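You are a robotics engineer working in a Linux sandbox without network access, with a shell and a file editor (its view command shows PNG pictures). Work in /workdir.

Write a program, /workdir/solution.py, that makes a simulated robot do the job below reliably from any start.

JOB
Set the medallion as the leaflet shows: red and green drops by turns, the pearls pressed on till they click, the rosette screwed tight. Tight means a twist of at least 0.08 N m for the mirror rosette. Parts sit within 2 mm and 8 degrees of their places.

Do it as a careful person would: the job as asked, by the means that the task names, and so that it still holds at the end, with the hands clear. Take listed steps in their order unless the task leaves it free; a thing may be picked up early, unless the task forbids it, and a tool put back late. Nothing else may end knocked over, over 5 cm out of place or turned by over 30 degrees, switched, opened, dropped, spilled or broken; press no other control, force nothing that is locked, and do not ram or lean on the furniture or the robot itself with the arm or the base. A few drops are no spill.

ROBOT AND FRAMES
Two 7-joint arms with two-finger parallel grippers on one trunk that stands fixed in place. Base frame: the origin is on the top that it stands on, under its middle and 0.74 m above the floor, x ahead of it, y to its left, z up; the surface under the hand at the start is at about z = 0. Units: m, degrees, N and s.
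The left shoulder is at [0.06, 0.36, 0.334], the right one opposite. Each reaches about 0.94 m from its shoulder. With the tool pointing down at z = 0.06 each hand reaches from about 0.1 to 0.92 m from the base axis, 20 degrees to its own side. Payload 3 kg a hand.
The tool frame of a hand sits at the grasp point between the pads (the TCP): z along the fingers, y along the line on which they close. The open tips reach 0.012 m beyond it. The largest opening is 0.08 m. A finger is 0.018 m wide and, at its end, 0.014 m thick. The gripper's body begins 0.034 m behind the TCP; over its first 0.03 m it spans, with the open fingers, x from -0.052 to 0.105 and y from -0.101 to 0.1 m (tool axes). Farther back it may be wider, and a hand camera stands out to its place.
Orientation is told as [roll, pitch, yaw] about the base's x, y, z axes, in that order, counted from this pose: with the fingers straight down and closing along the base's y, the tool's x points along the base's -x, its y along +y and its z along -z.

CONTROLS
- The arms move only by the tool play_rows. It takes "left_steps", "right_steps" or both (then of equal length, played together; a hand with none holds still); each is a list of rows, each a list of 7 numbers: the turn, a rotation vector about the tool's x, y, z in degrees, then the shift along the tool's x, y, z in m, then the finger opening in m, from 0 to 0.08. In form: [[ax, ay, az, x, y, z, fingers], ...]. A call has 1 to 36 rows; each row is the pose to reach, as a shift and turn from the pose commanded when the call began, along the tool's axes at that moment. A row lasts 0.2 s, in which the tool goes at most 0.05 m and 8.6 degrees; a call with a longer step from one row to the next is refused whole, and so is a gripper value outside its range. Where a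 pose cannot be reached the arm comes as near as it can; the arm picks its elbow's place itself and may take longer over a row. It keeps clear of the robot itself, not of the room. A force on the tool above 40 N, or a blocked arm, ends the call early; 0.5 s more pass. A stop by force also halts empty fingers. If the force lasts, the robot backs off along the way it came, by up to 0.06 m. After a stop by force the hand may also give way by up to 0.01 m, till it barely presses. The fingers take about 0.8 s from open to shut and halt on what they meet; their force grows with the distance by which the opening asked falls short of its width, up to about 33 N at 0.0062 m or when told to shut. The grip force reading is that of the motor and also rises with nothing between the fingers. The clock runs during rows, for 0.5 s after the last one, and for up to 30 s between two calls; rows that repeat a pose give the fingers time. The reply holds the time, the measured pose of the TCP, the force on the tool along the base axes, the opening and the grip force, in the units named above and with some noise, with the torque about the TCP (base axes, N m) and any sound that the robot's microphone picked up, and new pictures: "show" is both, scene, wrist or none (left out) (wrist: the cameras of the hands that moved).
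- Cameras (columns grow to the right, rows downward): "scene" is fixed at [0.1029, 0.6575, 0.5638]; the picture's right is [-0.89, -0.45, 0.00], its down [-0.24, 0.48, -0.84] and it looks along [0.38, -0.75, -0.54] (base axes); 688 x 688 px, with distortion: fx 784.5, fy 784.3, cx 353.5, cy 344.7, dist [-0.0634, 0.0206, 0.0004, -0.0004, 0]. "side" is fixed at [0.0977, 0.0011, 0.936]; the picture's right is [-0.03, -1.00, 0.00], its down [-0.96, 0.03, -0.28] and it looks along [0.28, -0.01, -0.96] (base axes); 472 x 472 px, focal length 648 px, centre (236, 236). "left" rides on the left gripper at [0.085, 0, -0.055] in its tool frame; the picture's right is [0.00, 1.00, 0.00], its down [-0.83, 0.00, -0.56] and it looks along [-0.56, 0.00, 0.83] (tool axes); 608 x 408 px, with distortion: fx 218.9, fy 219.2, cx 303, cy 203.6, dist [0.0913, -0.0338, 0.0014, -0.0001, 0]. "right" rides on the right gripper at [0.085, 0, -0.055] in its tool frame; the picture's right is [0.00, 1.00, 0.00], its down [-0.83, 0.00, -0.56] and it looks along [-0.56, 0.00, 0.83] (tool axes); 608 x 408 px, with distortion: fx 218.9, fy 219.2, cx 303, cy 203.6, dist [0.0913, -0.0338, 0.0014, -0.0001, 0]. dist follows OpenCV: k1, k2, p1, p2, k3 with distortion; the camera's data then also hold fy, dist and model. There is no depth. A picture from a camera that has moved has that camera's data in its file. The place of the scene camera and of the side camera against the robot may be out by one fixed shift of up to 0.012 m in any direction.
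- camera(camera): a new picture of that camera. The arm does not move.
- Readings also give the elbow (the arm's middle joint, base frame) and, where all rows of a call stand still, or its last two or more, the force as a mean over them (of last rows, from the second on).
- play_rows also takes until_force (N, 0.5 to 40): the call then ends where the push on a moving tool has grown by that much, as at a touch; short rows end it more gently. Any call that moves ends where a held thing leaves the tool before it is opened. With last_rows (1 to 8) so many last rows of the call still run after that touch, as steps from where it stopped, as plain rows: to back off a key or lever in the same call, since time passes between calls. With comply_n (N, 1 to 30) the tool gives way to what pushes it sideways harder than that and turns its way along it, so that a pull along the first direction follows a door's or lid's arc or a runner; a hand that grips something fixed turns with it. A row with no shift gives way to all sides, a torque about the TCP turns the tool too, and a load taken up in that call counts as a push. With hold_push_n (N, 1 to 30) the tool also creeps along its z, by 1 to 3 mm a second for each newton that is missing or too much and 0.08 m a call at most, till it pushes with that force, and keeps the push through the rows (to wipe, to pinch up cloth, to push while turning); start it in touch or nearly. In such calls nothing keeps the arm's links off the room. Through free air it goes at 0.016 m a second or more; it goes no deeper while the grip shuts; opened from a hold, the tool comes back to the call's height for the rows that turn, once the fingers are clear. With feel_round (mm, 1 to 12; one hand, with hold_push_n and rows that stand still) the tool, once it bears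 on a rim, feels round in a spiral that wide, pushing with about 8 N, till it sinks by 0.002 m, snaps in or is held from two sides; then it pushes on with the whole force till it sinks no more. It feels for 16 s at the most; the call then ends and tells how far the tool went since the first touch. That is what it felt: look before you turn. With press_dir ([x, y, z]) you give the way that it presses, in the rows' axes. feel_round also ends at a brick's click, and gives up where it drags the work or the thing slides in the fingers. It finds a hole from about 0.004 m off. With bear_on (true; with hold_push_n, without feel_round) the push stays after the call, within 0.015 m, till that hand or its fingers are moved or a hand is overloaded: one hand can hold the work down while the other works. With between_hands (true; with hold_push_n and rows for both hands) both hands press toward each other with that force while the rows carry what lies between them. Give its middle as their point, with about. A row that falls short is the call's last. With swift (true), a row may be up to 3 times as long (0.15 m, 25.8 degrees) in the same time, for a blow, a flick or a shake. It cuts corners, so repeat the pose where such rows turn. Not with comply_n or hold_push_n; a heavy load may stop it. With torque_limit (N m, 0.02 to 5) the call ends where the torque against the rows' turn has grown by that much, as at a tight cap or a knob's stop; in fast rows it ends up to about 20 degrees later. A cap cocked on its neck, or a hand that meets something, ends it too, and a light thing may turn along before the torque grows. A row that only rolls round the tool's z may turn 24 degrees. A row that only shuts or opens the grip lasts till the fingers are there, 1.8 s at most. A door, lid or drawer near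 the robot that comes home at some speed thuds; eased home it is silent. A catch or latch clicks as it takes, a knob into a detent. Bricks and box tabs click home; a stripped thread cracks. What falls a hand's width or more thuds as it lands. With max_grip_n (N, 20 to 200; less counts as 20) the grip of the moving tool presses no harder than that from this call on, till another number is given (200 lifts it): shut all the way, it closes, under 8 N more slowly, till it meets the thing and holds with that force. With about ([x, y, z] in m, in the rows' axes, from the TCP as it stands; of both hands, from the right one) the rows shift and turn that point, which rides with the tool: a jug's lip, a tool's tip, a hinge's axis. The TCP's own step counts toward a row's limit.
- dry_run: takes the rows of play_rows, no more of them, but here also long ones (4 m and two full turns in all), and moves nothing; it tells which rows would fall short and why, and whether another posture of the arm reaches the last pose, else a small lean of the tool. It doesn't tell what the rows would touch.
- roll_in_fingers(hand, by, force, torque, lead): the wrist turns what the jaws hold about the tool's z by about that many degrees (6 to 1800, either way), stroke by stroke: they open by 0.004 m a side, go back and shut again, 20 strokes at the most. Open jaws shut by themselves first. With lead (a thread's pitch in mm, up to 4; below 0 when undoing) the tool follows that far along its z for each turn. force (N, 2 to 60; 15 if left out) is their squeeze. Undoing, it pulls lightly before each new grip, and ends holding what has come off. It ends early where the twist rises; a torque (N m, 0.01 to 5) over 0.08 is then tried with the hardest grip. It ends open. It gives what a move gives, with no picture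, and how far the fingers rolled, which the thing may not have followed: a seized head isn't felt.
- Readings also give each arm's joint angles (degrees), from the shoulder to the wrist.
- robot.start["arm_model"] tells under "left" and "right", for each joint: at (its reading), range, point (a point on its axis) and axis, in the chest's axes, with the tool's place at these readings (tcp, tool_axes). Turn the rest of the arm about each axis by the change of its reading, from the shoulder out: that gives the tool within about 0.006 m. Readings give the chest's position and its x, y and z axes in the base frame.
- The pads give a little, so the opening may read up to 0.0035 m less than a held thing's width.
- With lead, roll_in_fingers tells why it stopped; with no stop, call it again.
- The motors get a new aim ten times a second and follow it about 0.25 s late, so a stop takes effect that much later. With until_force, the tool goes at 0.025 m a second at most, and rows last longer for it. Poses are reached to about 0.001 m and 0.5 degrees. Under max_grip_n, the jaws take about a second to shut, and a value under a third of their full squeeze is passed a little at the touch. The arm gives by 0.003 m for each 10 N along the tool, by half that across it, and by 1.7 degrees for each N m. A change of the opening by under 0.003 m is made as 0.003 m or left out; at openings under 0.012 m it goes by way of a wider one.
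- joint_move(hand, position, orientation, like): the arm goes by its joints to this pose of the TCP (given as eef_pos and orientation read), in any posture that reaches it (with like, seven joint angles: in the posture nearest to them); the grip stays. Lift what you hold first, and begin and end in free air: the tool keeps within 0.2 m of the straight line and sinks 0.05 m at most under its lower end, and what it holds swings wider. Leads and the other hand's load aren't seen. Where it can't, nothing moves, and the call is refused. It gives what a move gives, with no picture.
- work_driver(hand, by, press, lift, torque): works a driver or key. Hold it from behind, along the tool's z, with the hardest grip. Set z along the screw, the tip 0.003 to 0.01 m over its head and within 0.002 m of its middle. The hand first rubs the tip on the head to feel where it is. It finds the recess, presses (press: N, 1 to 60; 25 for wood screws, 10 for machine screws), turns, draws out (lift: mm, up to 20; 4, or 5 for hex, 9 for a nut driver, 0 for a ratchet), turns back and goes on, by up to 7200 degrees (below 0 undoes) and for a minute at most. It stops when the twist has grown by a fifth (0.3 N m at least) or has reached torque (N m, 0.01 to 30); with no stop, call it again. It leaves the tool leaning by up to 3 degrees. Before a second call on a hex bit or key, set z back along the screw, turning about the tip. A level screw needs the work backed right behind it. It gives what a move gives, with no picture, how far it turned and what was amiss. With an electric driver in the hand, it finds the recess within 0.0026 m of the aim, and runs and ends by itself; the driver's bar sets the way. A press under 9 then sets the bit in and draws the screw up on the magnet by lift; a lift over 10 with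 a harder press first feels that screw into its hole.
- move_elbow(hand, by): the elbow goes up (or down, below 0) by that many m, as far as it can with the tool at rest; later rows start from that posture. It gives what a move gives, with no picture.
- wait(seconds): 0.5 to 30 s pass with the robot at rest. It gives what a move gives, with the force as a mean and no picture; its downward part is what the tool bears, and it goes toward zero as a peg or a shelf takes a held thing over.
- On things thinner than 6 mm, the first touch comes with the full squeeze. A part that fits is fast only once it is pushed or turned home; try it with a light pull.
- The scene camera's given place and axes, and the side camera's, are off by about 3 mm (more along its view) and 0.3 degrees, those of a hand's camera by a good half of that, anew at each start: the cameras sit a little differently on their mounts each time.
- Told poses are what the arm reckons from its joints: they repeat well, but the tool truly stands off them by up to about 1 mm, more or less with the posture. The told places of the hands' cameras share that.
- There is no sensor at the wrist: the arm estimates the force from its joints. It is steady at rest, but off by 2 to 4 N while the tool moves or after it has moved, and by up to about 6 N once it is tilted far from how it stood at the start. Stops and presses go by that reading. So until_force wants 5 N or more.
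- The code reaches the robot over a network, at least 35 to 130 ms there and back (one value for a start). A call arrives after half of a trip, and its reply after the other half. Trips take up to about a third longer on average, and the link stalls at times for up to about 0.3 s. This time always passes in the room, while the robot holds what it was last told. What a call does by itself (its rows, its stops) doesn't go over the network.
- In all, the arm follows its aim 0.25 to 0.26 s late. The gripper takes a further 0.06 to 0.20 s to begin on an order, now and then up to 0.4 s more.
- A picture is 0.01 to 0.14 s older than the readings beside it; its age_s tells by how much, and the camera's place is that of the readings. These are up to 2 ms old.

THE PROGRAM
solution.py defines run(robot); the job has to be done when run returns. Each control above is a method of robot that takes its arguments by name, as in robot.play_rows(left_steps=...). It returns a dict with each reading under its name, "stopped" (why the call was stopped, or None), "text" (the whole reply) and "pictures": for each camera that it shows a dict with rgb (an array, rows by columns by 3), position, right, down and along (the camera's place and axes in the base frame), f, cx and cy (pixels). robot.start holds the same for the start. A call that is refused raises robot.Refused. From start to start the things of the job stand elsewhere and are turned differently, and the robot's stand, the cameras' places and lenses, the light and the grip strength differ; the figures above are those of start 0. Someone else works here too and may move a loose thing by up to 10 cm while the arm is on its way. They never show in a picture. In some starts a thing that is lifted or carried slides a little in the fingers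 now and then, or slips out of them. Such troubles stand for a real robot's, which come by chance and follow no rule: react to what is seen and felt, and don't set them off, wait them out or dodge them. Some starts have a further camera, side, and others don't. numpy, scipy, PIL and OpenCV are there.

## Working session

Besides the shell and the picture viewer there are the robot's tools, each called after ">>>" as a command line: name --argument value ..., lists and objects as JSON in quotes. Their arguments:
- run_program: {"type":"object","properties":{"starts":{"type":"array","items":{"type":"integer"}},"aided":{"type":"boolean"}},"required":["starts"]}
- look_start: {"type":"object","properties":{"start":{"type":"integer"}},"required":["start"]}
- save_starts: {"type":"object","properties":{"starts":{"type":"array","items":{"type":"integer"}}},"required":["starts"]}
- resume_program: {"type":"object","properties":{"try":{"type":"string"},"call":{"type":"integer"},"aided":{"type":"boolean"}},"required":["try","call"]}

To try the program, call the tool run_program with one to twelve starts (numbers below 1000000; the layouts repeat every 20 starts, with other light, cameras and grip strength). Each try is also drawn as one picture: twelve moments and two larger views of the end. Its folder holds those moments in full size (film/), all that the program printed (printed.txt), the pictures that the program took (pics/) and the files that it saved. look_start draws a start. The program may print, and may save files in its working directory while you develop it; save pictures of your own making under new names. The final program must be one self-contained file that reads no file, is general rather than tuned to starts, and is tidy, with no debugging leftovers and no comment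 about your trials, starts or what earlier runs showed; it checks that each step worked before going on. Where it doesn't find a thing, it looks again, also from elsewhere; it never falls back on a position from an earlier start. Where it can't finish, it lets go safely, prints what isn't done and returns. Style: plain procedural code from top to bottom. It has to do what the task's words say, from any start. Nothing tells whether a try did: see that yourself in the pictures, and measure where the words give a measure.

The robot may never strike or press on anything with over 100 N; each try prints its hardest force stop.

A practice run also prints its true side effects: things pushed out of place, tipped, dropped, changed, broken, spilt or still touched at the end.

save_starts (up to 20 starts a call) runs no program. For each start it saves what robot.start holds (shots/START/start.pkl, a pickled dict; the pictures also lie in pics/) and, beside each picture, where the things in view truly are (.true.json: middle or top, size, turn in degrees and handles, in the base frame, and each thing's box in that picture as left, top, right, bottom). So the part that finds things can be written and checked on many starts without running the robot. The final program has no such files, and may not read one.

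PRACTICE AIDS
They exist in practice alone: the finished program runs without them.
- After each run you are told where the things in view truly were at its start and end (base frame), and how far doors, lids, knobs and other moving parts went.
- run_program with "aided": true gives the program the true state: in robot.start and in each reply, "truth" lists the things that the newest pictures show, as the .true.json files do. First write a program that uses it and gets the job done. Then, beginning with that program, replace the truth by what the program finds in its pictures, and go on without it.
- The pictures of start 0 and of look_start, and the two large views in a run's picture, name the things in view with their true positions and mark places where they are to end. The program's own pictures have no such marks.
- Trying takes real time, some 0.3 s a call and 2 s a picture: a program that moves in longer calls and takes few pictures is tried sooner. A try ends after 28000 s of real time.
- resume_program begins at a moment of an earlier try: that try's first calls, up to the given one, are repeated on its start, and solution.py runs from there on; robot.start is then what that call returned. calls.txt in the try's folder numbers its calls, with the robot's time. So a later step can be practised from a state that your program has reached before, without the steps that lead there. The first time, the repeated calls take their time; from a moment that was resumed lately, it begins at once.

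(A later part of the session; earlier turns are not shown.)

>>> run_program --starts '[200,204,206,207,209,210,211,212,213,215,217,219]'

```text
start 200: the program ran to its end; ended at 1356 s after 896 calls; force stops 1, the hardest at 40 N; side effects: none; picture: runs/032_start200/film.png
truly, at the start (base frame, m): red drop stone middle [0.365, 0.08, 0.017], turned -108.0 degrees; green drop stone middle [0.236, 0.154, 0.017], turned -5.0 degrees; red drop stone middle [0.481, 0.259, 0.007], turned 149.0 degrees; green drop stone middle [0.491, 0.004, 0.007], turned -130.0 degrees; red drop stone middle [0.482, -0.186, 0.013], turned 22.0 degrees; green drop stone middle [0.375, -0.245, 0.017], turned 179.0 degrees; half drilled pearl middle [0.362, 0.162, 0.017], turned 72.0 degrees; half drilled pearl middle [0.4, 0.106, 0.017], turned 6.0 degrees; half drilled pearl middle [0.296, 0.238, 0.007], turned -54.0 degrees; half drilled pearl middle [0.404, -0.193, 0.017], turned -30.0 degrees; half drilled pearl middle [0.276, -0.211, 0.017], turned 148.0 degrees; half drilled pearl middle [0.228, -0.076, 0.007], turned -87.0 degrees; mirror rosette middle [0.486, -0.13, 0.015], turned 14.0 degrees; reel holder middle [0.53, 0.34, 0.023], turned -90.0 degrees; medallion leaflet middle [0.619, -0.057, 0.133], turned -90.0 degrees; pearl thread middle [0.408, 0.413, 0.005]
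truly, at the end (base frame, m): red drop stone middle [0.37, -0.069, 0.041], turned -90.0 degrees; green drop stone middle [0.346, -0.054, 0.041], turned -152.0 degrees; red drop stone middle [0.395, -0.026, 0.041], turned 29.0 degrees; green drop stone middle [0.395, -0.054, 0.041], turned -31.0 degrees; red drop stone middle [0.345, -0.025, 0.041], turned 150.0 degrees; green drop stone middle [0.371, -0.011, 0.041], turned 90.0 degrees; half drilled pearl middle [0.397, -0.086, 0.043], turned 150.0 degrees; half drilled pearl middle [0.344, -0.086, 0.043], turned -35.0 degrees; half drilled pearl middle [0.318, -0.039, 0.043], turned 11.0 degrees; half drilled pearl middle [0.398, 0.006, 0.043], turned -48.0 degrees; half drilled pearl middle [0.345, 0.006, 0.043], turned -162.0 degrees; half drilled pearl middle [0.424, -0.04, 0.043], turned -90.0 degrees; mirror rosette middle [0.371, -0.04, 0.046], turned -82.0 degrees; pink kurti middle [0.375, -0.573, 0.032], its own corners (two of the hem, then the upper outer ends) [[0.37, -0.494, 0.001], [0.378, -0.566, 0.001], [0.276, -0.622, 0.001], [0.451, -0.518, 0.001]], the middle of its top edge [0.352, -0.657, 0.005], 20% lying open; pearl thread middle [0.408, 0.413, 0.005]; reel holder middle [0.53, 0.34, 0.023], turned -90.0 degrees
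The medallion is set.

start 204: the program ran to its end; ended at 1247 s after 809 calls; force stops 0; side effects: none; picture: runs/032_start204/film.png
truly, at the start (base frame, m): red drop stone middle [0.34, 0.145, 0.017], turned -150.0 degrees; green drop stone middle [0.241, -0.18, 0.017], turned -121.0 degrees; red drop stone middle [0.248, 0.09, 0.017], turned -3.0 degrees; green drop stone middle [0.493, 0.138, 0.007], turned 171.0 degrees; red drop stone middle [0.398, -0.149, 0.017], turned -160.0 degrees; green drop stone middle [0.381, -0.258, 0.017], turned -27.0 degrees; half drilled pearl middle [0.416, 0.114, 0.017], turned 150.0 degrees; half drilled pearl middle [0.352, 0.09, 0.017], turned 90.0 degrees; half drilled pearl middle [0.306, 0.212, 0.007], turned 95.0 degrees; half drilled pearl middle [0.388, -0.198, 0.017], turned 107.0 degrees; half drilled pearl middle [0.328, -0.292, 0.007], turned 164.0 degrees; half drilled pearl middle [0.225, -0.077, 0.007], turned -109.0 degrees; mirror rosette middle [0.486, -0.163, 0.015], turned 19.0 degrees; reel holder middle [0.53, 0.34, 0.023], turned -90.0 degrees; pearl thread middle [0.408, 0.413, 0.005]; medallion frame middle [0.37, -0.04, 0.026], turned -90.0 degrees
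truly, at the end (base frame, m): red drop stone middle [0.394, -0.025, 0.041], turned 30.0 degrees; green drop stone middle [0.343, -0.054, 0.041], turned -150.0 degrees; red drop stone middle [0.343, -0.025, 0.041], turned 150.0 degrees; green drop stone middle [0.394, -0.054, 0.041], turned -30.0 degrees; red drop stone middle [0.368, -0.069, 0.041], turned -90.0 degrees; green drop stone middle [0.369, -0.011, 0.041], turned 90.0 degrees; half drilled pearl middle [0.342, 0.007, 0.043], turned 170.0 degrees; half drilled pearl middle [0.395, 0.006, 0.043], turned 88.0 degrees; half drilled pearl middle [0.316, -0.039, 0.043], turned -175.0 degrees; half drilled pearl middle [0.342, -0.085, 0.043], turned 92.0 degrees; half drilled pearl middle [0.395, -0.085, 0.043], turned -169.0 degrees; half drilled pearl middle [0.422, -0.04, 0.043], turned -110.0 degrees; mirror rosette middle [0.369, -0.039, 0.046], turned -83.0 degrees; pink kurti middle [0.375, -0.573, 0.032], its own corners (two of the hem, then the upper outer ends) [[0.37, -0.494, 0.001], [0.378, -0.566, 0.001], [0.276, -0.622, 0.001], [0.451, -0.518, 0.001]], the middle of its top edge [0.352, -0.657, 0.005], 20% lying open; pearl thread middle [0.408, 0.413, 0.005]; reel holder middle [0.53, 0.34, 0.023], turned -90.0 degrees
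The medallion is set.

start 206: the program ran to its end; ended at 1257 s after 794 calls; force stops 0; side effects: none; picture: runs/032_start206/film.png
truly, at the start (base frame, m): red drop stone middle [0.483, 0.201, 0.012], turned 178.0 degrees; green drop stone middle [0.419, -0.164, 0.017], turned -165.0 degrees; red drop stone middle [0.43, 0.347, 0.007], turned -115.0 degrees; green drop stone middle [0.49, -0.002, 0.007], turned 69.0 degrees; red drop stone middle [0.457, -0.053, 0.017], turned 56.0 degrees; green drop stone middle [0.345, -0.143, 0.017], turned 30.0 degrees; half drilled pearl middle [0.351, 0.224, 0.017], turned -167.0 degrees; half drilled pearl middle [0.409, 0.171, 0.017], turned 142.0 degrees; half drilled pearl middle [0.278, 0.187, 0.017], turned -82.0 degrees; half drilled pearl middle [0.368, -0.07, 0.017], turned 102.0 degrees; half drilled pearl middle [0.239, -0.205, 0.007], turned 7.0 degrees; half drilled pearl middle [0.272, 0.033, 0.017], turned -158.0 degrees; mirror rosette middle [0.486, -0.124, 0.015], turned 134.0 degrees; medallion frame middle [0.37, 0.06, 0.026], turned -90.0 degrees; blue setting board middle [0.355, 0.06, 0.009], turned -90.0 degrees; medallion leaflet middle [0.623, 0.058, 0.133], turned -90.0 degrees
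truly, at the end (base frame, m): red drop stone middle [0.368, 0.032, 0.041], turned -90.0 degrees; green drop stone middle [0.343, 0.046, 0.041], turned -150.0 degrees; red drop stone middle [0.344, 0.075, 0.041], turned 150.0 degrees; green drop stone middle [0.393, 0.046, 0.041], turned -29.0 degrees; red drop stone middle [0.393, 0.075, 0.041], turned 30.0 degrees; green drop stone middle [0.369, 0.089, 0.041], turned 90.0 degrees; half drilled pearl middle [0.395, 0.106, 0.043], turned 143.0 degrees; half drilled pearl middle [0.342, 0.014, 0.043], turned 97.0 degrees; half drilled pearl middle [0.315, 0.06, 0.043], turned -18.0 degrees; half drilled pearl middle [0.395, 0.014, 0.043], turned -170.0 degrees; half drilled pearl middle [0.421, 0.06, 0.043], turned 122.0 degrees; half drilled pearl middle [0.342, 0.106, 0.043], turned -93.0 degrees; mirror rosette middle [0.368, 0.06, 0.046], turned 98.0 degrees; pink kurti middle [0.374, -0.473, 0.032], its own corners (two of the hem, then the upper outer ends) [[0.37, -0.394, 0.001], [0.378, -0.466, 0.001], [0.276, -0.522, 0.001], [0.451, -0.418, 0.001]], the middle of its top edge [0.352, -0.557, 0.005], 20% lying open; pearl thread middle [0.408, 0.513, 0.005]; reel holder middle [0.53, 0.44, 0.023], turned -90.0 degrees
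The medallion is set.

start 207: the program ran to its end; ended at 1310 s after 881 calls; force stops 1, the hardest at 40 N; side effects: none; picture: runs/032_start207/film.png
truly, at the start (base frame, m): red drop stone middle [0.422, 0.102, 0.017], turned 133.0 degrees; green drop stone middle [0.377, -0.312, 0.007], turned 173.0 degrees; red drop stone middle [0.395, 0.252, 0.007], turned 151.0 degrees; green drop stone middle [0.493, 0.162, 0.007], turned -86.0 degrees; red drop stone middle [0.482, -0.251, 0.013], turned 0.0 degrees; green drop stone middle [0.486, -0.057, 0.007], turned -94.0 degrees; half drilled pearl middle [0.336, 0.158, 0.017], turned 3.0 degrees; half drilled pearl middle [0.377, 0.098, 0.017], turned -171.0 degrees; half drilled pearl middle [0.253, 0.163, 0.017], turned 147.0 degrees; half drilled pearl middle [0.357, -0.134, 0.017], turned 94.0 degrees; half drilled pearl middle [0.216, -0.254, 0.007], turned -121.0 degrees; half drilled pearl middle [0.246, -0.107, 0.017], turned 123.0 degrees; mirror rosette middle [0.445, -0.187, 0.022], turned -164.0 degrees; reel holder middle [0.53, 0.34, 0.023], turned -90.0 degrees; medallion leaflet middle [0.619, -0.032, 0.133], turned -92.0 degrees; medallion frame middle [0.37, -0.04, 0.026], turned -90.0 degrees
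truly, at the end (base frame, m): red drop stone middle [0.396, -0.027, 0.041], turned 29.0 degrees; green drop stone middle [0.371, -0.012, 0.041], turned 89.0 degrees; red drop stone middle [0.37, -0.07, 0.041], turned -91.0 degrees; green drop stone middle [0.395, -0.056, 0.041], turned -30.0 degrees; red drop stone middle [0.345, -0.026, 0.041], turned 149.0 degrees; green drop stone middle [0.345, -0.054, 0.041], turned -151.0 degrees; half drilled pearl middle [0.344, 0.006, 0.043], turned -42.0 degrees; half drilled pearl middle [0.343, -0.086, 0.043], turned 171.0 degrees; half drilled pearl middle [0.317, -0.04, 0.043], turned -150.0 degrees; half drilled pearl middle [0.397, 0.005, 0.043], turned 79.0 degrees; half drilled pearl middle [0.423, -0.041, 0.043], turned -132.0 degrees; half drilled pearl middle [0.396, -0.087, 0.043], turned 179.0 degrees; mirror rosette middle [0.37, -0.04, 0.046], turned -154.0 degrees; pink kurti middle [0.375, -0.573, 0.032], its own corners (two of the hem, then the upper outer ends) [[0.37, -0.494, 0.001], [0.378, -0.566, 0.001], [0.276, -0.622, 0.001], [0.451, -0.518, 0.001]], the middle of its top edge [0.352, -0.657, 0.005], 20% lying open; pearl thread middle [0.408, 0.413, 0.005]; reel holder middle [0.53, 0.34, 0.023], turned -90.0 degrees
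The medallion is set.

start 209: the program ran to its end; ended at 1338 s after 886 calls; force stops 0; side effects: none; picture: runs/032_start209/film.png
truly, at the start (base frame, m): red drop stone middle [0.467, 0.094, 0.017], turned 59.0 degrees; green drop stone middle [0.369, -0.333, 0.007], turned 139.0 degrees; red drop stone middle [0.3, -0.156, 0.017], turned 55.0 degrees; green drop stone middle [0.482, -0.106, 0.013], turned -3.0 degrees; red drop stone middle [0.402, -0.241, 0.017], turned 49.0 degrees; green drop stone middle [0.449, -0.241, 0.017], turned -164.0 degrees; half drilled pearl middle [0.35, 0.155, 0.017], turned 90.0 degrees; half drilled pearl middle [0.352, 0.09, 0.017], turned 90.0 degrees; half drilled pearl middle [0.257, 0.182, 0.017], turned -93.0 degrees; half drilled pearl middle [0.341, -0.188, 0.017], turned -13.0 degrees; half drilled pearl middle [0.289, -0.306, 0.007], turned 121.0 degrees; half drilled pearl middle [0.217, -0.063, 0.007], turned 60.0 degrees; mirror rosette middle [0.409, -0.183, 0.022], turned 178.0 degrees; medallion leaflet middle [0.62, -0.029, 0.133], turned -88.0 degrees; reel holder middle [0.53, 0.34, 0.023], turned -90.0 degrees; medallion frame middle [0.37, -0.04, 0.026], turned -90.0 degrees
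truly, at the end (base frame, m): red drop stone middle [0.371, -0.073, 0.041], turned -89.0 degrees; green drop stone middle [0.371, -0.016, 0.041], turned 89.0 degrees; red drop stone middle [0.396, -0.03, 0.041], turned 28.0 degrees; green drop stone middle [0.396, -0.059, 0.041], turned -30.0 degrees; red drop stone middle [0.346, -0.03, 0.041], turned 152.0 degrees; green drop stone middle [0.346, -0.058, 0.041], turned -152.0 degrees; half drilled pearl middle [0.344, -0.09, 0.043], turned 50.0 degrees; half drilled pearl middle [0.344, 0.002, 0.043], turned 160.0 degrees; half drilled pearl middle [0.424, -0.044, 0.043], turned 155.0 degrees; half drilled pearl middle [0.397, 0.002, 0.043], turned -10.0 degrees; half drilled pearl middle [0.397, -0.09, 0.043], turned 178.0 degrees; half drilled pearl middle [0.318, -0.044, 0.043], turned 106.0 degrees; mirror rosette middle [0.371, -0.044, 0.046], turned -157.0 degrees; pink kurti middle [0.374, -0.573, 0.032], its own corners (two of the hem, then the upper outer ends) [[0.37, -0.494, 0.001], [0.378, -0.566, 0.001], [0.276, -0.622, 0.001], [0.451, -0.518, 0.001]], the middle of its top edge [0.351, -0.657, 0.005], 20% lying open; teal end bead middle [0.335, 0.511, 0.01], turned 90.0 degrees; pearl thread middle [0.408, 0.413, 0.005]
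The medallion is set.

start 210: the program ran to its end; ended at 1178 s after 780 calls; force stops 0; side effects: none; picture: runs/032_start210/film.png
truly, at the start (base frame, m): red drop stone middle [0.433, 0.062, 0.017], turned -109.0 degrees; green drop stone middle [0.328, -0.331, 0.007], turned -117.0 degrees; red drop stone middle [0.264, 0.152, 0.017], turned -9.0 degrees; green drop stone middle [0.356, -0.139, 0.017], turned 162.0 degrees; red drop stone middle [0.466, -0.171, 0.017], turned -77.0 degrees; green drop stone middle [0.345, -0.243, 0.017], turned 30.0 degrees; half drilled pearl middle [0.353, 0.179, 0.017], turned 164.0 degrees; half drilled pearl middle [0.36, 0.057, 0.017], turned -169.0 degrees; half drilled pearl middle [0.266, 0.219, 0.007], turned 143.0 degrees; half drilled pearl middle [0.355, -0.175, 0.017], turned 90.0 degrees; half drilled pearl middle [0.237, -0.22, 0.017], turned 7.0 degrees; half drilled pearl middle [0.256, -0.126, 0.017], turned -153.0 degrees; mirror rosette middle [0.423, -0.17, 0.022], turned 90.0 degrees; medallion leaflet middle [0.598, -0.018, 0.133], turned -91.0 degrees; medallion frame middle [0.37, -0.04, 0.026], turned -90.0 degrees; blue setting board middle [0.355, -0.04, 0.009], turned -90.0 degrees
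truly, at the end (base frame, m): red drop stone middle [0.37, -0.069, 0.041], turned -89.0 degrees; green drop stone middle [0.344, -0.054, 0.041], turned -150.0 degrees; red drop stone middle [0.344, -0.025, 0.041], turned 151.0 degrees; green drop stone middle [0.369, -0.011, 0.041], turned 89.0 degrees; red drop stone middle [0.394, -0.025, 0.041], turned 30.0 degrees; green drop stone middle [0.394, -0.054, 0.041], turned -29.0 degrees; half drilled pearl middle [0.395, 0.006, 0.043], turned 125.0 degrees; half drilled pearl middle [0.342, 0.006, 0.043], turned -139.0 degrees; half drilled pearl middle [0.316, -0.04, 0.043], turned -133.0 degrees; half drilled pearl middle [0.343, -0.086, 0.043], turned 77.0 degrees; half drilled pearl middle [0.422, -0.04, 0.043], turned -53.0 degrees; half drilled pearl middle [0.396, -0.086, 0.043], turned -97.0 degrees; mirror rosette middle [0.369, -0.04, 0.046], turned 105.0 degrees; pink kurti middle [0.375, -0.573, 0.032], its own corners (two of the hem, then the upper outer ends) [[0.37, -0.494, 0.001], [0.378, -0.566, 0.001], [0.276, -0.622, 0.001], [0.451, -0.518, 0.001]], the middle of its top edge [0.352, -0.657, 0.005], 20% lying open; pearl thread middle [0.408, 0.413, 0.005]; reel holder middle [0.53, 0.34, 0.023], turned -90.0 degrees
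The medallion is set.

start 211: the program ran to its end; ended at 1194 s after 812 calls; force stops 0; side effects: none; picture: runs/032_start211/film.png
truly, at the start (base frame, m): red drop stone middle [0.483, 0.138, 0.012], turned -58.0 degrees; green drop stone middle [0.215, 0.008, 0.007], turned -8.0 degrees; red drop stone middle [0.318, 0.113, 0.017], turned 84.0 degrees; green drop stone middle [0.492, 0.04, 0.007], turned -7.0 degrees; red drop stone middle [0.49, -0.148, 0.007], turned 65.0 degrees; green drop stone middle [0.345, -0.243, 0.017], turned 30.0 degrees; half drilled pearl middle [0.387, 0.142, 0.017], turned -80.0 degrees; half drilled pearl middle [0.352, 0.09, 0.017], turned 90.0 degrees; half drilled pearl middle [0.292, 0.19, 0.017], turned 5.0 degrees; half drilled pearl middle [0.355, -0.175, 0.017], turned 90.0 degrees; half drilled pearl middle [0.31, -0.292, 0.007], turned 43.0 degrees; half drilled pearl middle [0.2, -0.078, 0.007], turned 137.0 degrees; mirror rosette middle [0.45, -0.209, 0.022], turned 108.0 degrees; medallion leaflet middle [0.626, -0.051, 0.133], turned -92.0 degrees; reel holder middle [0.53, 0.34, 0.023], turned -90.0 degrees; medallion frame middle [0.37, -0.04, 0.026], turned -90.0 degrees
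truly, at the end (base frame, m): red drop stone middle [0.347, -0.025, 0.041], turned 146.0 degrees; green drop stone middle [0.344, -0.054, 0.041], turned -154.0 degrees; red drop stone middle [0.397, -0.029, 0.041], turned 27.0 degrees; green drop stone middle [0.395, -0.058, 0.041], turned -33.0 degrees; red drop stone middle [0.369, -0.07, 0.041], turned -94.0 degrees; green drop stone middle [0.373, -0.012, 0.041], turned 86.0 degrees; half drilled pearl middle [0.341, -0.085, 0.043], turned -124.0 degrees; half drilled pearl middle [0.347, 0.007, 0.043], turned 116.0 degrees; half drilled pearl middle [0.318, -0.037, 0.043], turned 70.0 degrees; half drilled pearl middle [0.4, 0.003, 0.043], turned 67.0 degrees; half drilled pearl middle [0.394, -0.089, 0.043], turned 69.0 degrees; half drilled pearl middle [0.424, -0.045, 0.043], turned 105.0 degrees; mirror rosette middle [0.371, -0.041, 0.046], turned 135.0 degrees; pink kurti middle [0.375, -0.573, 0.032], its own corners (two of the hem, then the upper outer ends) [[0.37, -0.494, 0.001], [0.378, -0.566, 0.001], [0.276, -0.622, 0.001], [0.451, -0.518, 0.001]], the middle of its top edge [0.352, -0.657, 0.005], 20% lying open; reel holder middle [0.53, 0.34, 0.023], turned -90.0 degrees
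The medallion is set.

start 212: the program ran to its end; ended at 1558 s after 1063 calls; force stops 1, the hardest at 40 N; side effects: none; picture: runs/032_start212/film.png
truly, at the start (base frame, m): red drop stone middle [0.452, 0.165, 0.017], turned 145.0 degrees; green drop stone middle [0.335, -0.336, 0.007], turned -176.0 degrees; red drop stone middle [0.291, 0.128, 0.017], turned 141.0 degrees; green drop stone middle [0.447, 0.087, 0.017], turned 18.0 degrees; red drop stone middle [0.471, -0.055, 0.017], turned -167.0 degrees; green drop stone middle [0.47, -0.22, 0.017], turned 93.0 degrees; half drilled pearl middle [0.35, 0.155, 0.017], turned 90.0 degrees; half drilled pearl middle [0.352, 0.09, 0.017], turned 90.0 degrees; half drilled pearl middle [0.201, 0.199, 0.007], turned 77.0 degrees; half drilled pearl middle [0.343, -0.148, 0.017], turned 135.0 degrees; half drilled pearl middle [0.268, -0.288, 0.007], turned -20.0 degrees; half drilled pearl middle [0.247, -0.099, 0.017], turned 165.0 degrees; mirror rosette middle [0.416, -0.156, 0.022], turned -104.0 degrees; medallion leaflet middle [0.61, -0.082, 0.133], turned -87.0 degrees; reel holder middle [0.53, 0.34, 0.023], turned -90.0 degrees; pearl thread middle [0.408, 0.413, 0.005]
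truly, at the end (base frame, m): red drop stone middle [0.397, -0.027, 0.041], turned 30.0 degrees; green drop stone middle [0.347, -0.056, 0.041], turned -150.0 degrees; red drop stone middle [0.372, -0.071, 0.041], turned -90.0 degrees; green drop stone middle [0.398, -0.056, 0.041], turned -30.0 degrees; red drop stone middle [0.347, -0.027, 0.041], turned 151.0 degrees; green drop stone middle [0.372, -0.012, 0.041], turned 90.0 degrees; half drilled pearl middle [0.346, -0.087, 0.043], turned 50.0 degrees; half drilled pearl middle [0.346, 0.004, 0.043], turned 151.0 degrees; half drilled pearl middle [0.425, -0.041, 0.043], turned 87.0 degrees; half drilled pearl middle [0.399, 0.005, 0.043], turned 121.0 degrees; half drilled pearl middle [0.399, -0.087, 0.043], turned 10.0 degrees; half drilled pearl middle [0.319, -0.041, 0.043], turned 117.0 degrees; mirror rosette middle [0.372, -0.041, 0.046], turned -90.0 degrees; pink kurti middle [0.375, -0.573, 0.032], its own corners (two of the hem, then the upper outer ends) [[0.37, -0.494, 0.001], [0.378, -0.566, 0.001], [0.276, -0.622, 0.001], [0.451, -0.518, 0.001]], the middle of its top edge [0.352, -0.657, 0.005], 20% lying open; teal end bead middle [0.335, 0.511, 0.01], turned 90.0 degrees; pearl thread middle [0.408, 0.413, 0.005]
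The medallion is set.

start 213: the program ran to its end; ended at 1319 s after 851 calls; force stops 0; side effects: none; picture: runs/032_start213/film.png
truly, at the start (base frame, m): red drop stone middle [0.503, 0.124, 0.007], turned 105.0 degrees; green drop stone middle [0.296, 0.082, 0.017], turned 1.0 degrees; red drop stone middle [0.273, 0.194, 0.017], turned -121.0 degrees; green drop stone middle [0.484, 0.038, 0.007], turned 62.0 degrees; red drop stone middle [0.436, -0.219, 0.017], turned -49.0 degrees; green drop stone middle [0.396, -0.144, 0.017], turned 51.0 degrees; half drilled pearl middle [0.35, 0.155, 0.017], turned 90.0 degrees; half drilled pearl middle [0.423, 0.094, 0.017], turned 53.0 degrees; half drilled pearl middle [0.262, 0.112, 0.017], turned 81.0 degrees; half drilled pearl middle [0.385, -0.188, 0.017], turned -60.0 degrees; half drilled pearl middle [0.268, -0.302, 0.007], turned 14.0 degrees; half drilled pearl middle [0.219, -0.075, 0.007], turned -75.0 degrees; mirror rosette middle [0.457, -0.165, 0.022], turned 162.0 degrees; reel holder middle [0.53, 0.34, 0.023], turned -90.0 degrees; medallion frame middle [0.37, -0.04, 0.026], turned -90.0 degrees; blue setting board middle [0.355, -0.04, 0.009], turned -90.0 degrees
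truly, at the end (base frame, m): red drop stone middle [0.337, -0.033, 0.041], turned 149.0 degrees; green drop stone middle [0.337, -0.062, 0.041], turned -151.0 degrees; red drop stone middle [0.387, -0.033, 0.041], turned 30.0 degrees; green drop stone middle [0.387, -0.062, 0.041], turned -31.0 degrees; red drop stone middle [0.362, -0.076, 0.041], turned -90.0 degrees; green drop stone middle [0.362, -0.018, 0.041], turned 90.0 degrees; half drilled pearl middle [0.336, -0.093, 0.043], turned 89.0 degrees; half drilled pearl middle [0.336, -0.001, 0.043], turned 80.0 degrees; half drilled pearl middle [0.389, -0.001, 0.043], turned 32.0 degrees; half drilled pearl middle [0.389, -0.093, 0.043], turned -13.0 degrees; half drilled pearl middle [0.309, -0.047, 0.043], turned -63.0 degrees; half drilled pearl middle [0.415, -0.047, 0.043], turned 105.0 degrees; mirror rosette middle [0.362, -0.047, 0.046], turned -173.0 degrees; pink kurti middle [0.375, -0.573, 0.032], its own corners (two of the hem, then the upper outer ends) [[0.37, -0.494, 0.001], [0.378, -0.566, 0.001], [0.276, -0.622, 0.001], [0.451, -0.518, 0.001]], the middle of its top edge [0.352, -0.657, 0.005], 20% lying open; teal end bead middle [0.335, 0.511, 0.01], turned 90.0 degrees; pearl thread middle [0.408, 0.413, 0.005]
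The medallion is set.

start 215: the program ran to its end; ended at 1190 s after 772 calls; force stops 0; side effects: none; picture: runs/032_start215/film.png
truly, at the start (base frame, m): red drop stone middle [0.483, -0.13, 0.012], turned -138.0 degrees; green drop stone middle [0.245, -0.176, 0.017], turned -141.0 degrees; red drop stone middle [0.318, 0.191, 0.017], turned 154.0 degrees; green drop stone middle [0.483, -0.011, 0.012], turned -33.0 degrees; red drop stone middle [0.365, -0.221, 0.017], turned -172.0 degrees; green drop stone middle [0.489, -0.221, 0.007], turned -30.0 degrees; half drilled pearl middle [0.35, 0.155, 0.017], turned 90.0 degrees; half drilled pearl middle [0.35, 0.062, 0.017], turned -86.0 degrees; half drilled pearl middle [0.224, 0.143, 0.007], turned 1.0 degrees; half drilled pearl middle [0.346, -0.136, 0.017], turned -63.0 degrees; half drilled pearl middle [0.282, -0.297, 0.007], turned -141.0 degrees; half drilled pearl middle [0.219, -0.076, 0.007], turned 35.0 degrees; mirror rosette middle [0.437, -0.181, 0.022], turned 171.0 degrees; medallion frame middle [0.37, -0.04, 0.026], turned -90.0 degrees; blue setting board middle [0.355, -0.04, 0.009], turned -90.0 degrees; pink kurti middle [0.374, -0.573, 0.032], its own corners (two of the hem, then the upper outer ends) [[0.37, -0.494, 0.001], [0.378, -0.566, 0.001], [0.276, -0.622, 0.001], [0.451, -0.518, 0.001]], the middle of its top edge [0.351, -0.657, 0.005], 20% lying open
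truly, at the end (base frame, m): red drop stone middle [0.396, -0.027, 0.041], turned 29.0 degrees; green drop stone middle [0.396, -0.056, 0.041], turned -30.0 degrees; red drop stone middle [0.346, -0.026, 0.041], turned 149.0 degrees; green drop stone middle [0.346, -0.055, 0.041], turned -151.0 degrees; red drop stone middle [0.371, -0.07, 0.041], turned -91.0 degrees; green drop stone middle [0.371, -0.012, 0.041], turned 89.0 degrees; half drilled pearl middle [0.398, 0.005, 0.043], turned 78.0 degrees; half drilled pearl middle [0.344, -0.087, 0.043], turned -122.0 degrees; half drilled pearl middle [0.424, -0.042, 0.043], turned -180.0 degrees; half drilled pearl middle [0.345, 0.005, 0.043], turned -19.0 degrees; half drilled pearl middle [0.397, -0.087, 0.043], turned -107.0 degrees; half drilled pearl middle [0.318, -0.04, 0.043], turned 36.0 degrees; mirror rosette middle [0.371, -0.041, 0.046], turned 112.0 degrees; pink kurti middle [0.374, -0.573, 0.032], its own corners (two of the hem, then the upper outer ends) [[0.37, -0.494, 0.001], [0.378, -0.566, 0.001], [0.276, -0.622, 0.001], [0.451, -0.518, 0.001]], the middle of its top edge [0.351, -0.657, 0.005], 20% lying open; pearl thread middle [0.408, 0.413, 0.005]; reel holder middle [0.53, 0.34, 0.023], turned -90.0 degrees
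The medallion is set.

start 217: the program ran to its end; ended at 1361 s after 902 calls; force stops 0; side effects: none; picture: runs/032_start217/film.png
truly, at the start (base frame, m): red drop stone middle [0.441, 0.111, 0.017], turned -1.0 degrees; green drop stone middle [0.252, 0.09, 0.017], turned 24.0 degrees; red drop stone middle [0.301, 0.124, 0.017], turned 118.0 degrees; green drop stone middle [0.496, 0.051, 0.007], turned 80.0 degrees; red drop stone middle [0.398, -0.214, 0.017], turned -161.0 degrees; green drop stone middle [0.466, -0.237, 0.017], turned 124.0 degrees; half drilled pearl middle [0.35, 0.155, 0.017], turned 90.0 degrees; half drilled pearl middle [0.348, 0.101, 0.017], turned -132.0 degrees; half drilled pearl middle [0.294, 0.212, 0.007], turned -103.0 degrees; half drilled pearl middle [0.351, -0.154, 0.017], turned 120.0 degrees; half drilled pearl middle [0.312, -0.275, 0.017], turned -18.0 degrees; half drilled pearl middle [0.243, -0.11, 0.017], turned 166.0 degrees; mirror rosette middle [0.516, -0.13, 0.02], turned 116.0 degrees; reel holder middle [0.53, 0.34, 0.023], turned -90.0 degrees; medallion frame middle [0.37, -0.04, 0.026], turned -90.0 degrees; pearl thread middle [0.408, 0.413, 0.005]
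truly, at the end (base frame, m): red drop stone middle [0.37, -0.067, 0.041], turned -89.0 degrees; green drop stone middle [0.345, -0.052, 0.041], turned -152.0 degrees; red drop stone middle [0.395, -0.024, 0.041], turned 31.0 degrees; green drop stone middle [0.37, -0.009, 0.041], turned 89.0 degrees; red drop stone middle [0.345, -0.023, 0.041], turned 147.0 degrees; green drop stone middle [0.395, -0.053, 0.041], turned -29.0 degrees; half drilled pearl middle [0.343, -0.083, 0.043], turned 45.0 degrees; half drilled pearl middle [0.344, 0.008, 0.043], turned -119.0 degrees; half drilled pearl middle [0.396, -0.084, 0.043], turned -75.0 degrees; half drilled pearl middle [0.397, 0.008, 0.043], turned 99.0 degrees; half drilled pearl middle [0.317, -0.037, 0.043], turned -83.0 degrees; half drilled pearl middle [0.423, -0.039, 0.043], turned 93.0 degrees; mirror rosette middle [0.37, -0.038, 0.046], turned -69.0 degrees; pink kurti middle [0.375, -0.573, 0.032], its own corners (two of the hem, then the upper outer ends) [[0.37, -0.494, 0.001], [0.378, -0.566, 0.001], [0.276, -0.622, 0.001], [0.451, -0.518, 0.001]], the middle of its top edge [0.352, -0.657, 0.005], 20% lying open; teal end bead middle [0.335, 0.511, 0.01], turned 90.0 degrees; pearl thread middle [0.408, 0.413, 0.005]
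The medallion is set.

start 219: the program ran to its end; ended at 1129 s after 716 calls; force stops 0; side effects: none; picture: runs/032_start219/film.png
truly, at the start (base frame, m): red drop stone middle [0.474, 0.109, 0.017], turned -156.0 degrees; green drop stone middle [0.327, -0.339, 0.007], turned 106.0 degrees; red drop stone middle [0.265, 0.006, 0.017], turned -73.0 degrees; green drop stone middle [0.46, 0.176, 0.017], turned -57.0 degrees; red drop stone middle [0.488, -0.252, 0.007], turned -71.0 degrees; green drop stone middle [0.491, -0.097, 0.007], turned -48.0 degrees; half drilled pearl middle [0.35, 0.155, 0.017], turned 90.0 degrees; half drilled pearl middle [0.368, 0.089, 0.017], turned -13.0 degrees; half drilled pearl middle [0.317, 0.117, 0.017], turned -110.0 degrees; half drilled pearl middle [0.355, -0.175, 0.017], turned 90.0 degrees; half drilled pearl middle [0.226, -0.24, 0.007], turned -69.0 degrees; half drilled pearl middle [0.236, -0.129, 0.017], turned -13.0 degrees; mirror rosette middle [0.422, -0.222, 0.022], turned -150.0 degrees; medallion leaflet middle [0.622, -0.034, 0.133], turned -91.0 degrees; reel holder middle [0.53, 0.34, 0.023], turned -90.0 degrees; medallion frame middle [0.37, -0.04, 0.026], turned -90.0 degrees
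truly, at the end (base frame, m): red drop stone middle [0.395, -0.028, 0.041], turned 30.0 degrees; green drop stone middle [0.37, -0.014, 0.041], turned 92.0 degrees; red drop stone middle [0.37, -0.072, 0.041], turned -90.0 degrees; green drop stone middle [0.345, -0.057, 0.041], turned -150.0 degrees; red drop stone middle [0.345, -0.029, 0.041], turned 153.0 degrees; green drop stone middle [0.395, -0.058, 0.041], turned -29.0 degrees; half drilled pearl middle [0.396, 0.003, 0.043], turned 50.0 degrees; half drilled pearl middle [0.344, -0.089, 0.043], turned -114.0 degrees; half drilled pearl middle [0.397, -0.089, 0.043], turned -80.0 degrees; half drilled pearl middle [0.343, 0.003, 0.043], turned 90.0 degrees; half drilled pearl middle [0.317, -0.043, 0.043], turned -68.0 degrees; half drilled pearl middle [0.423, -0.042, 0.043], turned -84.0 degrees; mirror rosette middle [0.37, -0.043, 0.046], turned -122.0 degrees; pink kurti middle [0.374, -0.573, 0.032], its own corners (two of the hem, then the upper outer ends) [[0.37, -0.494, 0.001], [0.378, -0.566, 0.001], [0.276, -0.622, 0.001], [0.451, -0.518, 0.001]], the middle of its top edge [0.351, -0.657, 0.005], 20% lying open; pearl thread middle [0.408, 0.413, 0.005]; reel holder middle [0.53, 0.34, 0.023], turned -90.0 degrees
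The medallion is set.
```

```bash
cd /workdir; cmp solution.py dev/final_b.py && cmp solution.py runs/032_start213/solution.py && echo "same file"
ls runs/032_start213; for d in runs/032_*; do echo "$(basename $d): $(cat $d/printed.txt | tr '\n' ' ' | cut -c1-120) | $(awk '{print $4}' $d/calls.txt | sort | uniq -c | awk '{printf "%s:%s ",$2,$1}')"; done; grep -il "thud" runs/032_*/*.txt; head -3 runs/032_start213/calls.txt
```

```text
same file
calls.txt
film
film.png
pics
printed.txt
solution.py
032_start200: The medallion is set.  | dry_run:159 joint_move:71 play_rows:647 roll_in_fingers:15 
032_start204: The medallion is set.  | dry_run:145 joint_move:65 move_elbow:1 play_rows:578 roll_in_fingers:15 
032_start206: The medallion is set.  | dry_run:138 joint_move:67 move_elbow:1 play_rows:571 roll_in_fingers:15 
032_start207: The medallion is set.  | dry_run:160 joint_move:69 move_elbow:2 play_rows:631 roll_in_fingers:15 
032_start209: The medallion is set.  | dry_run:159 joint_move:66 move_elbow:3 play_rows:633 roll_in_fingers:15 
032_start210: The medallion is set.  | dry_run:137 joint_move:51 move_elbow:2 play_rows:570 roll_in_fingers:15 
032_start211: The medallion is set.  | dry_run:148 joint_move:63 play_rows:583 roll_in_fingers:15 
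032_start212: The medallion is set.  | dry_run:194 joint_move:80 move_elbow:2 play_rows:765 roll_in_fingers:15 
032_start213: The medallion is set.  | dry_run:149 joint_move:75 move_elbow:2 play_rows:605 roll_in_fingers:15 
032_start215: The medallion is set.  | dry_run:136 joint_move:55 move_elbow:3 play_rows:550 roll_in_fingers:22 
032_start217: The medallion is set.  | dry_run:164 joint_move:70 move_elbow:2 play_rows:648 roll_in_fingers:15 
032_start219: The medallion is set.  | dry_run:125 joint_move:57 play_rows:515 roll_in_fingers:15 
1 1.0 s play_rows
2 1.8 s play_rows
3 4.7 s joint_move
```

View /workdir/runs/032_start213/film.png

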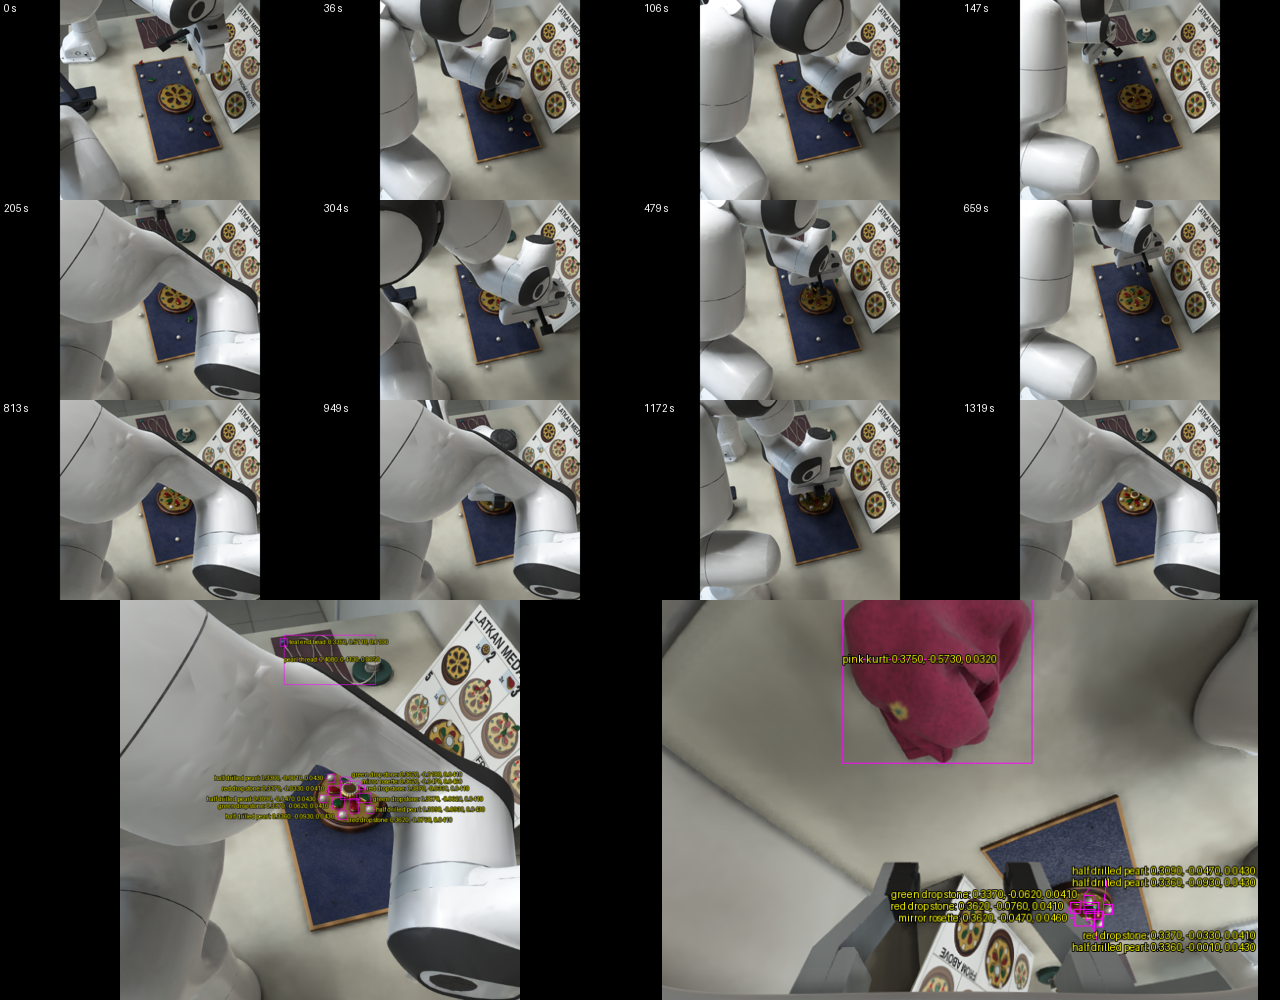

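```bash
cd /workdir && cmp solution.py dev/final_b.py && echo same && wc -l solution.py && python3 -m py_compile solution.py && grep -n -i -E "open\(|pickle|imwrite|truth|DBG|np\.load|np\.save" solution.py | head; free -g; ls runs | tail -3
```

```text
same
1770 solution.py
               total        used        free      shared  buff/cache   available
Mem:               3           0           3           0           0           3
Swap:              0           0           0
032_start215
032_start217
032_start219
```

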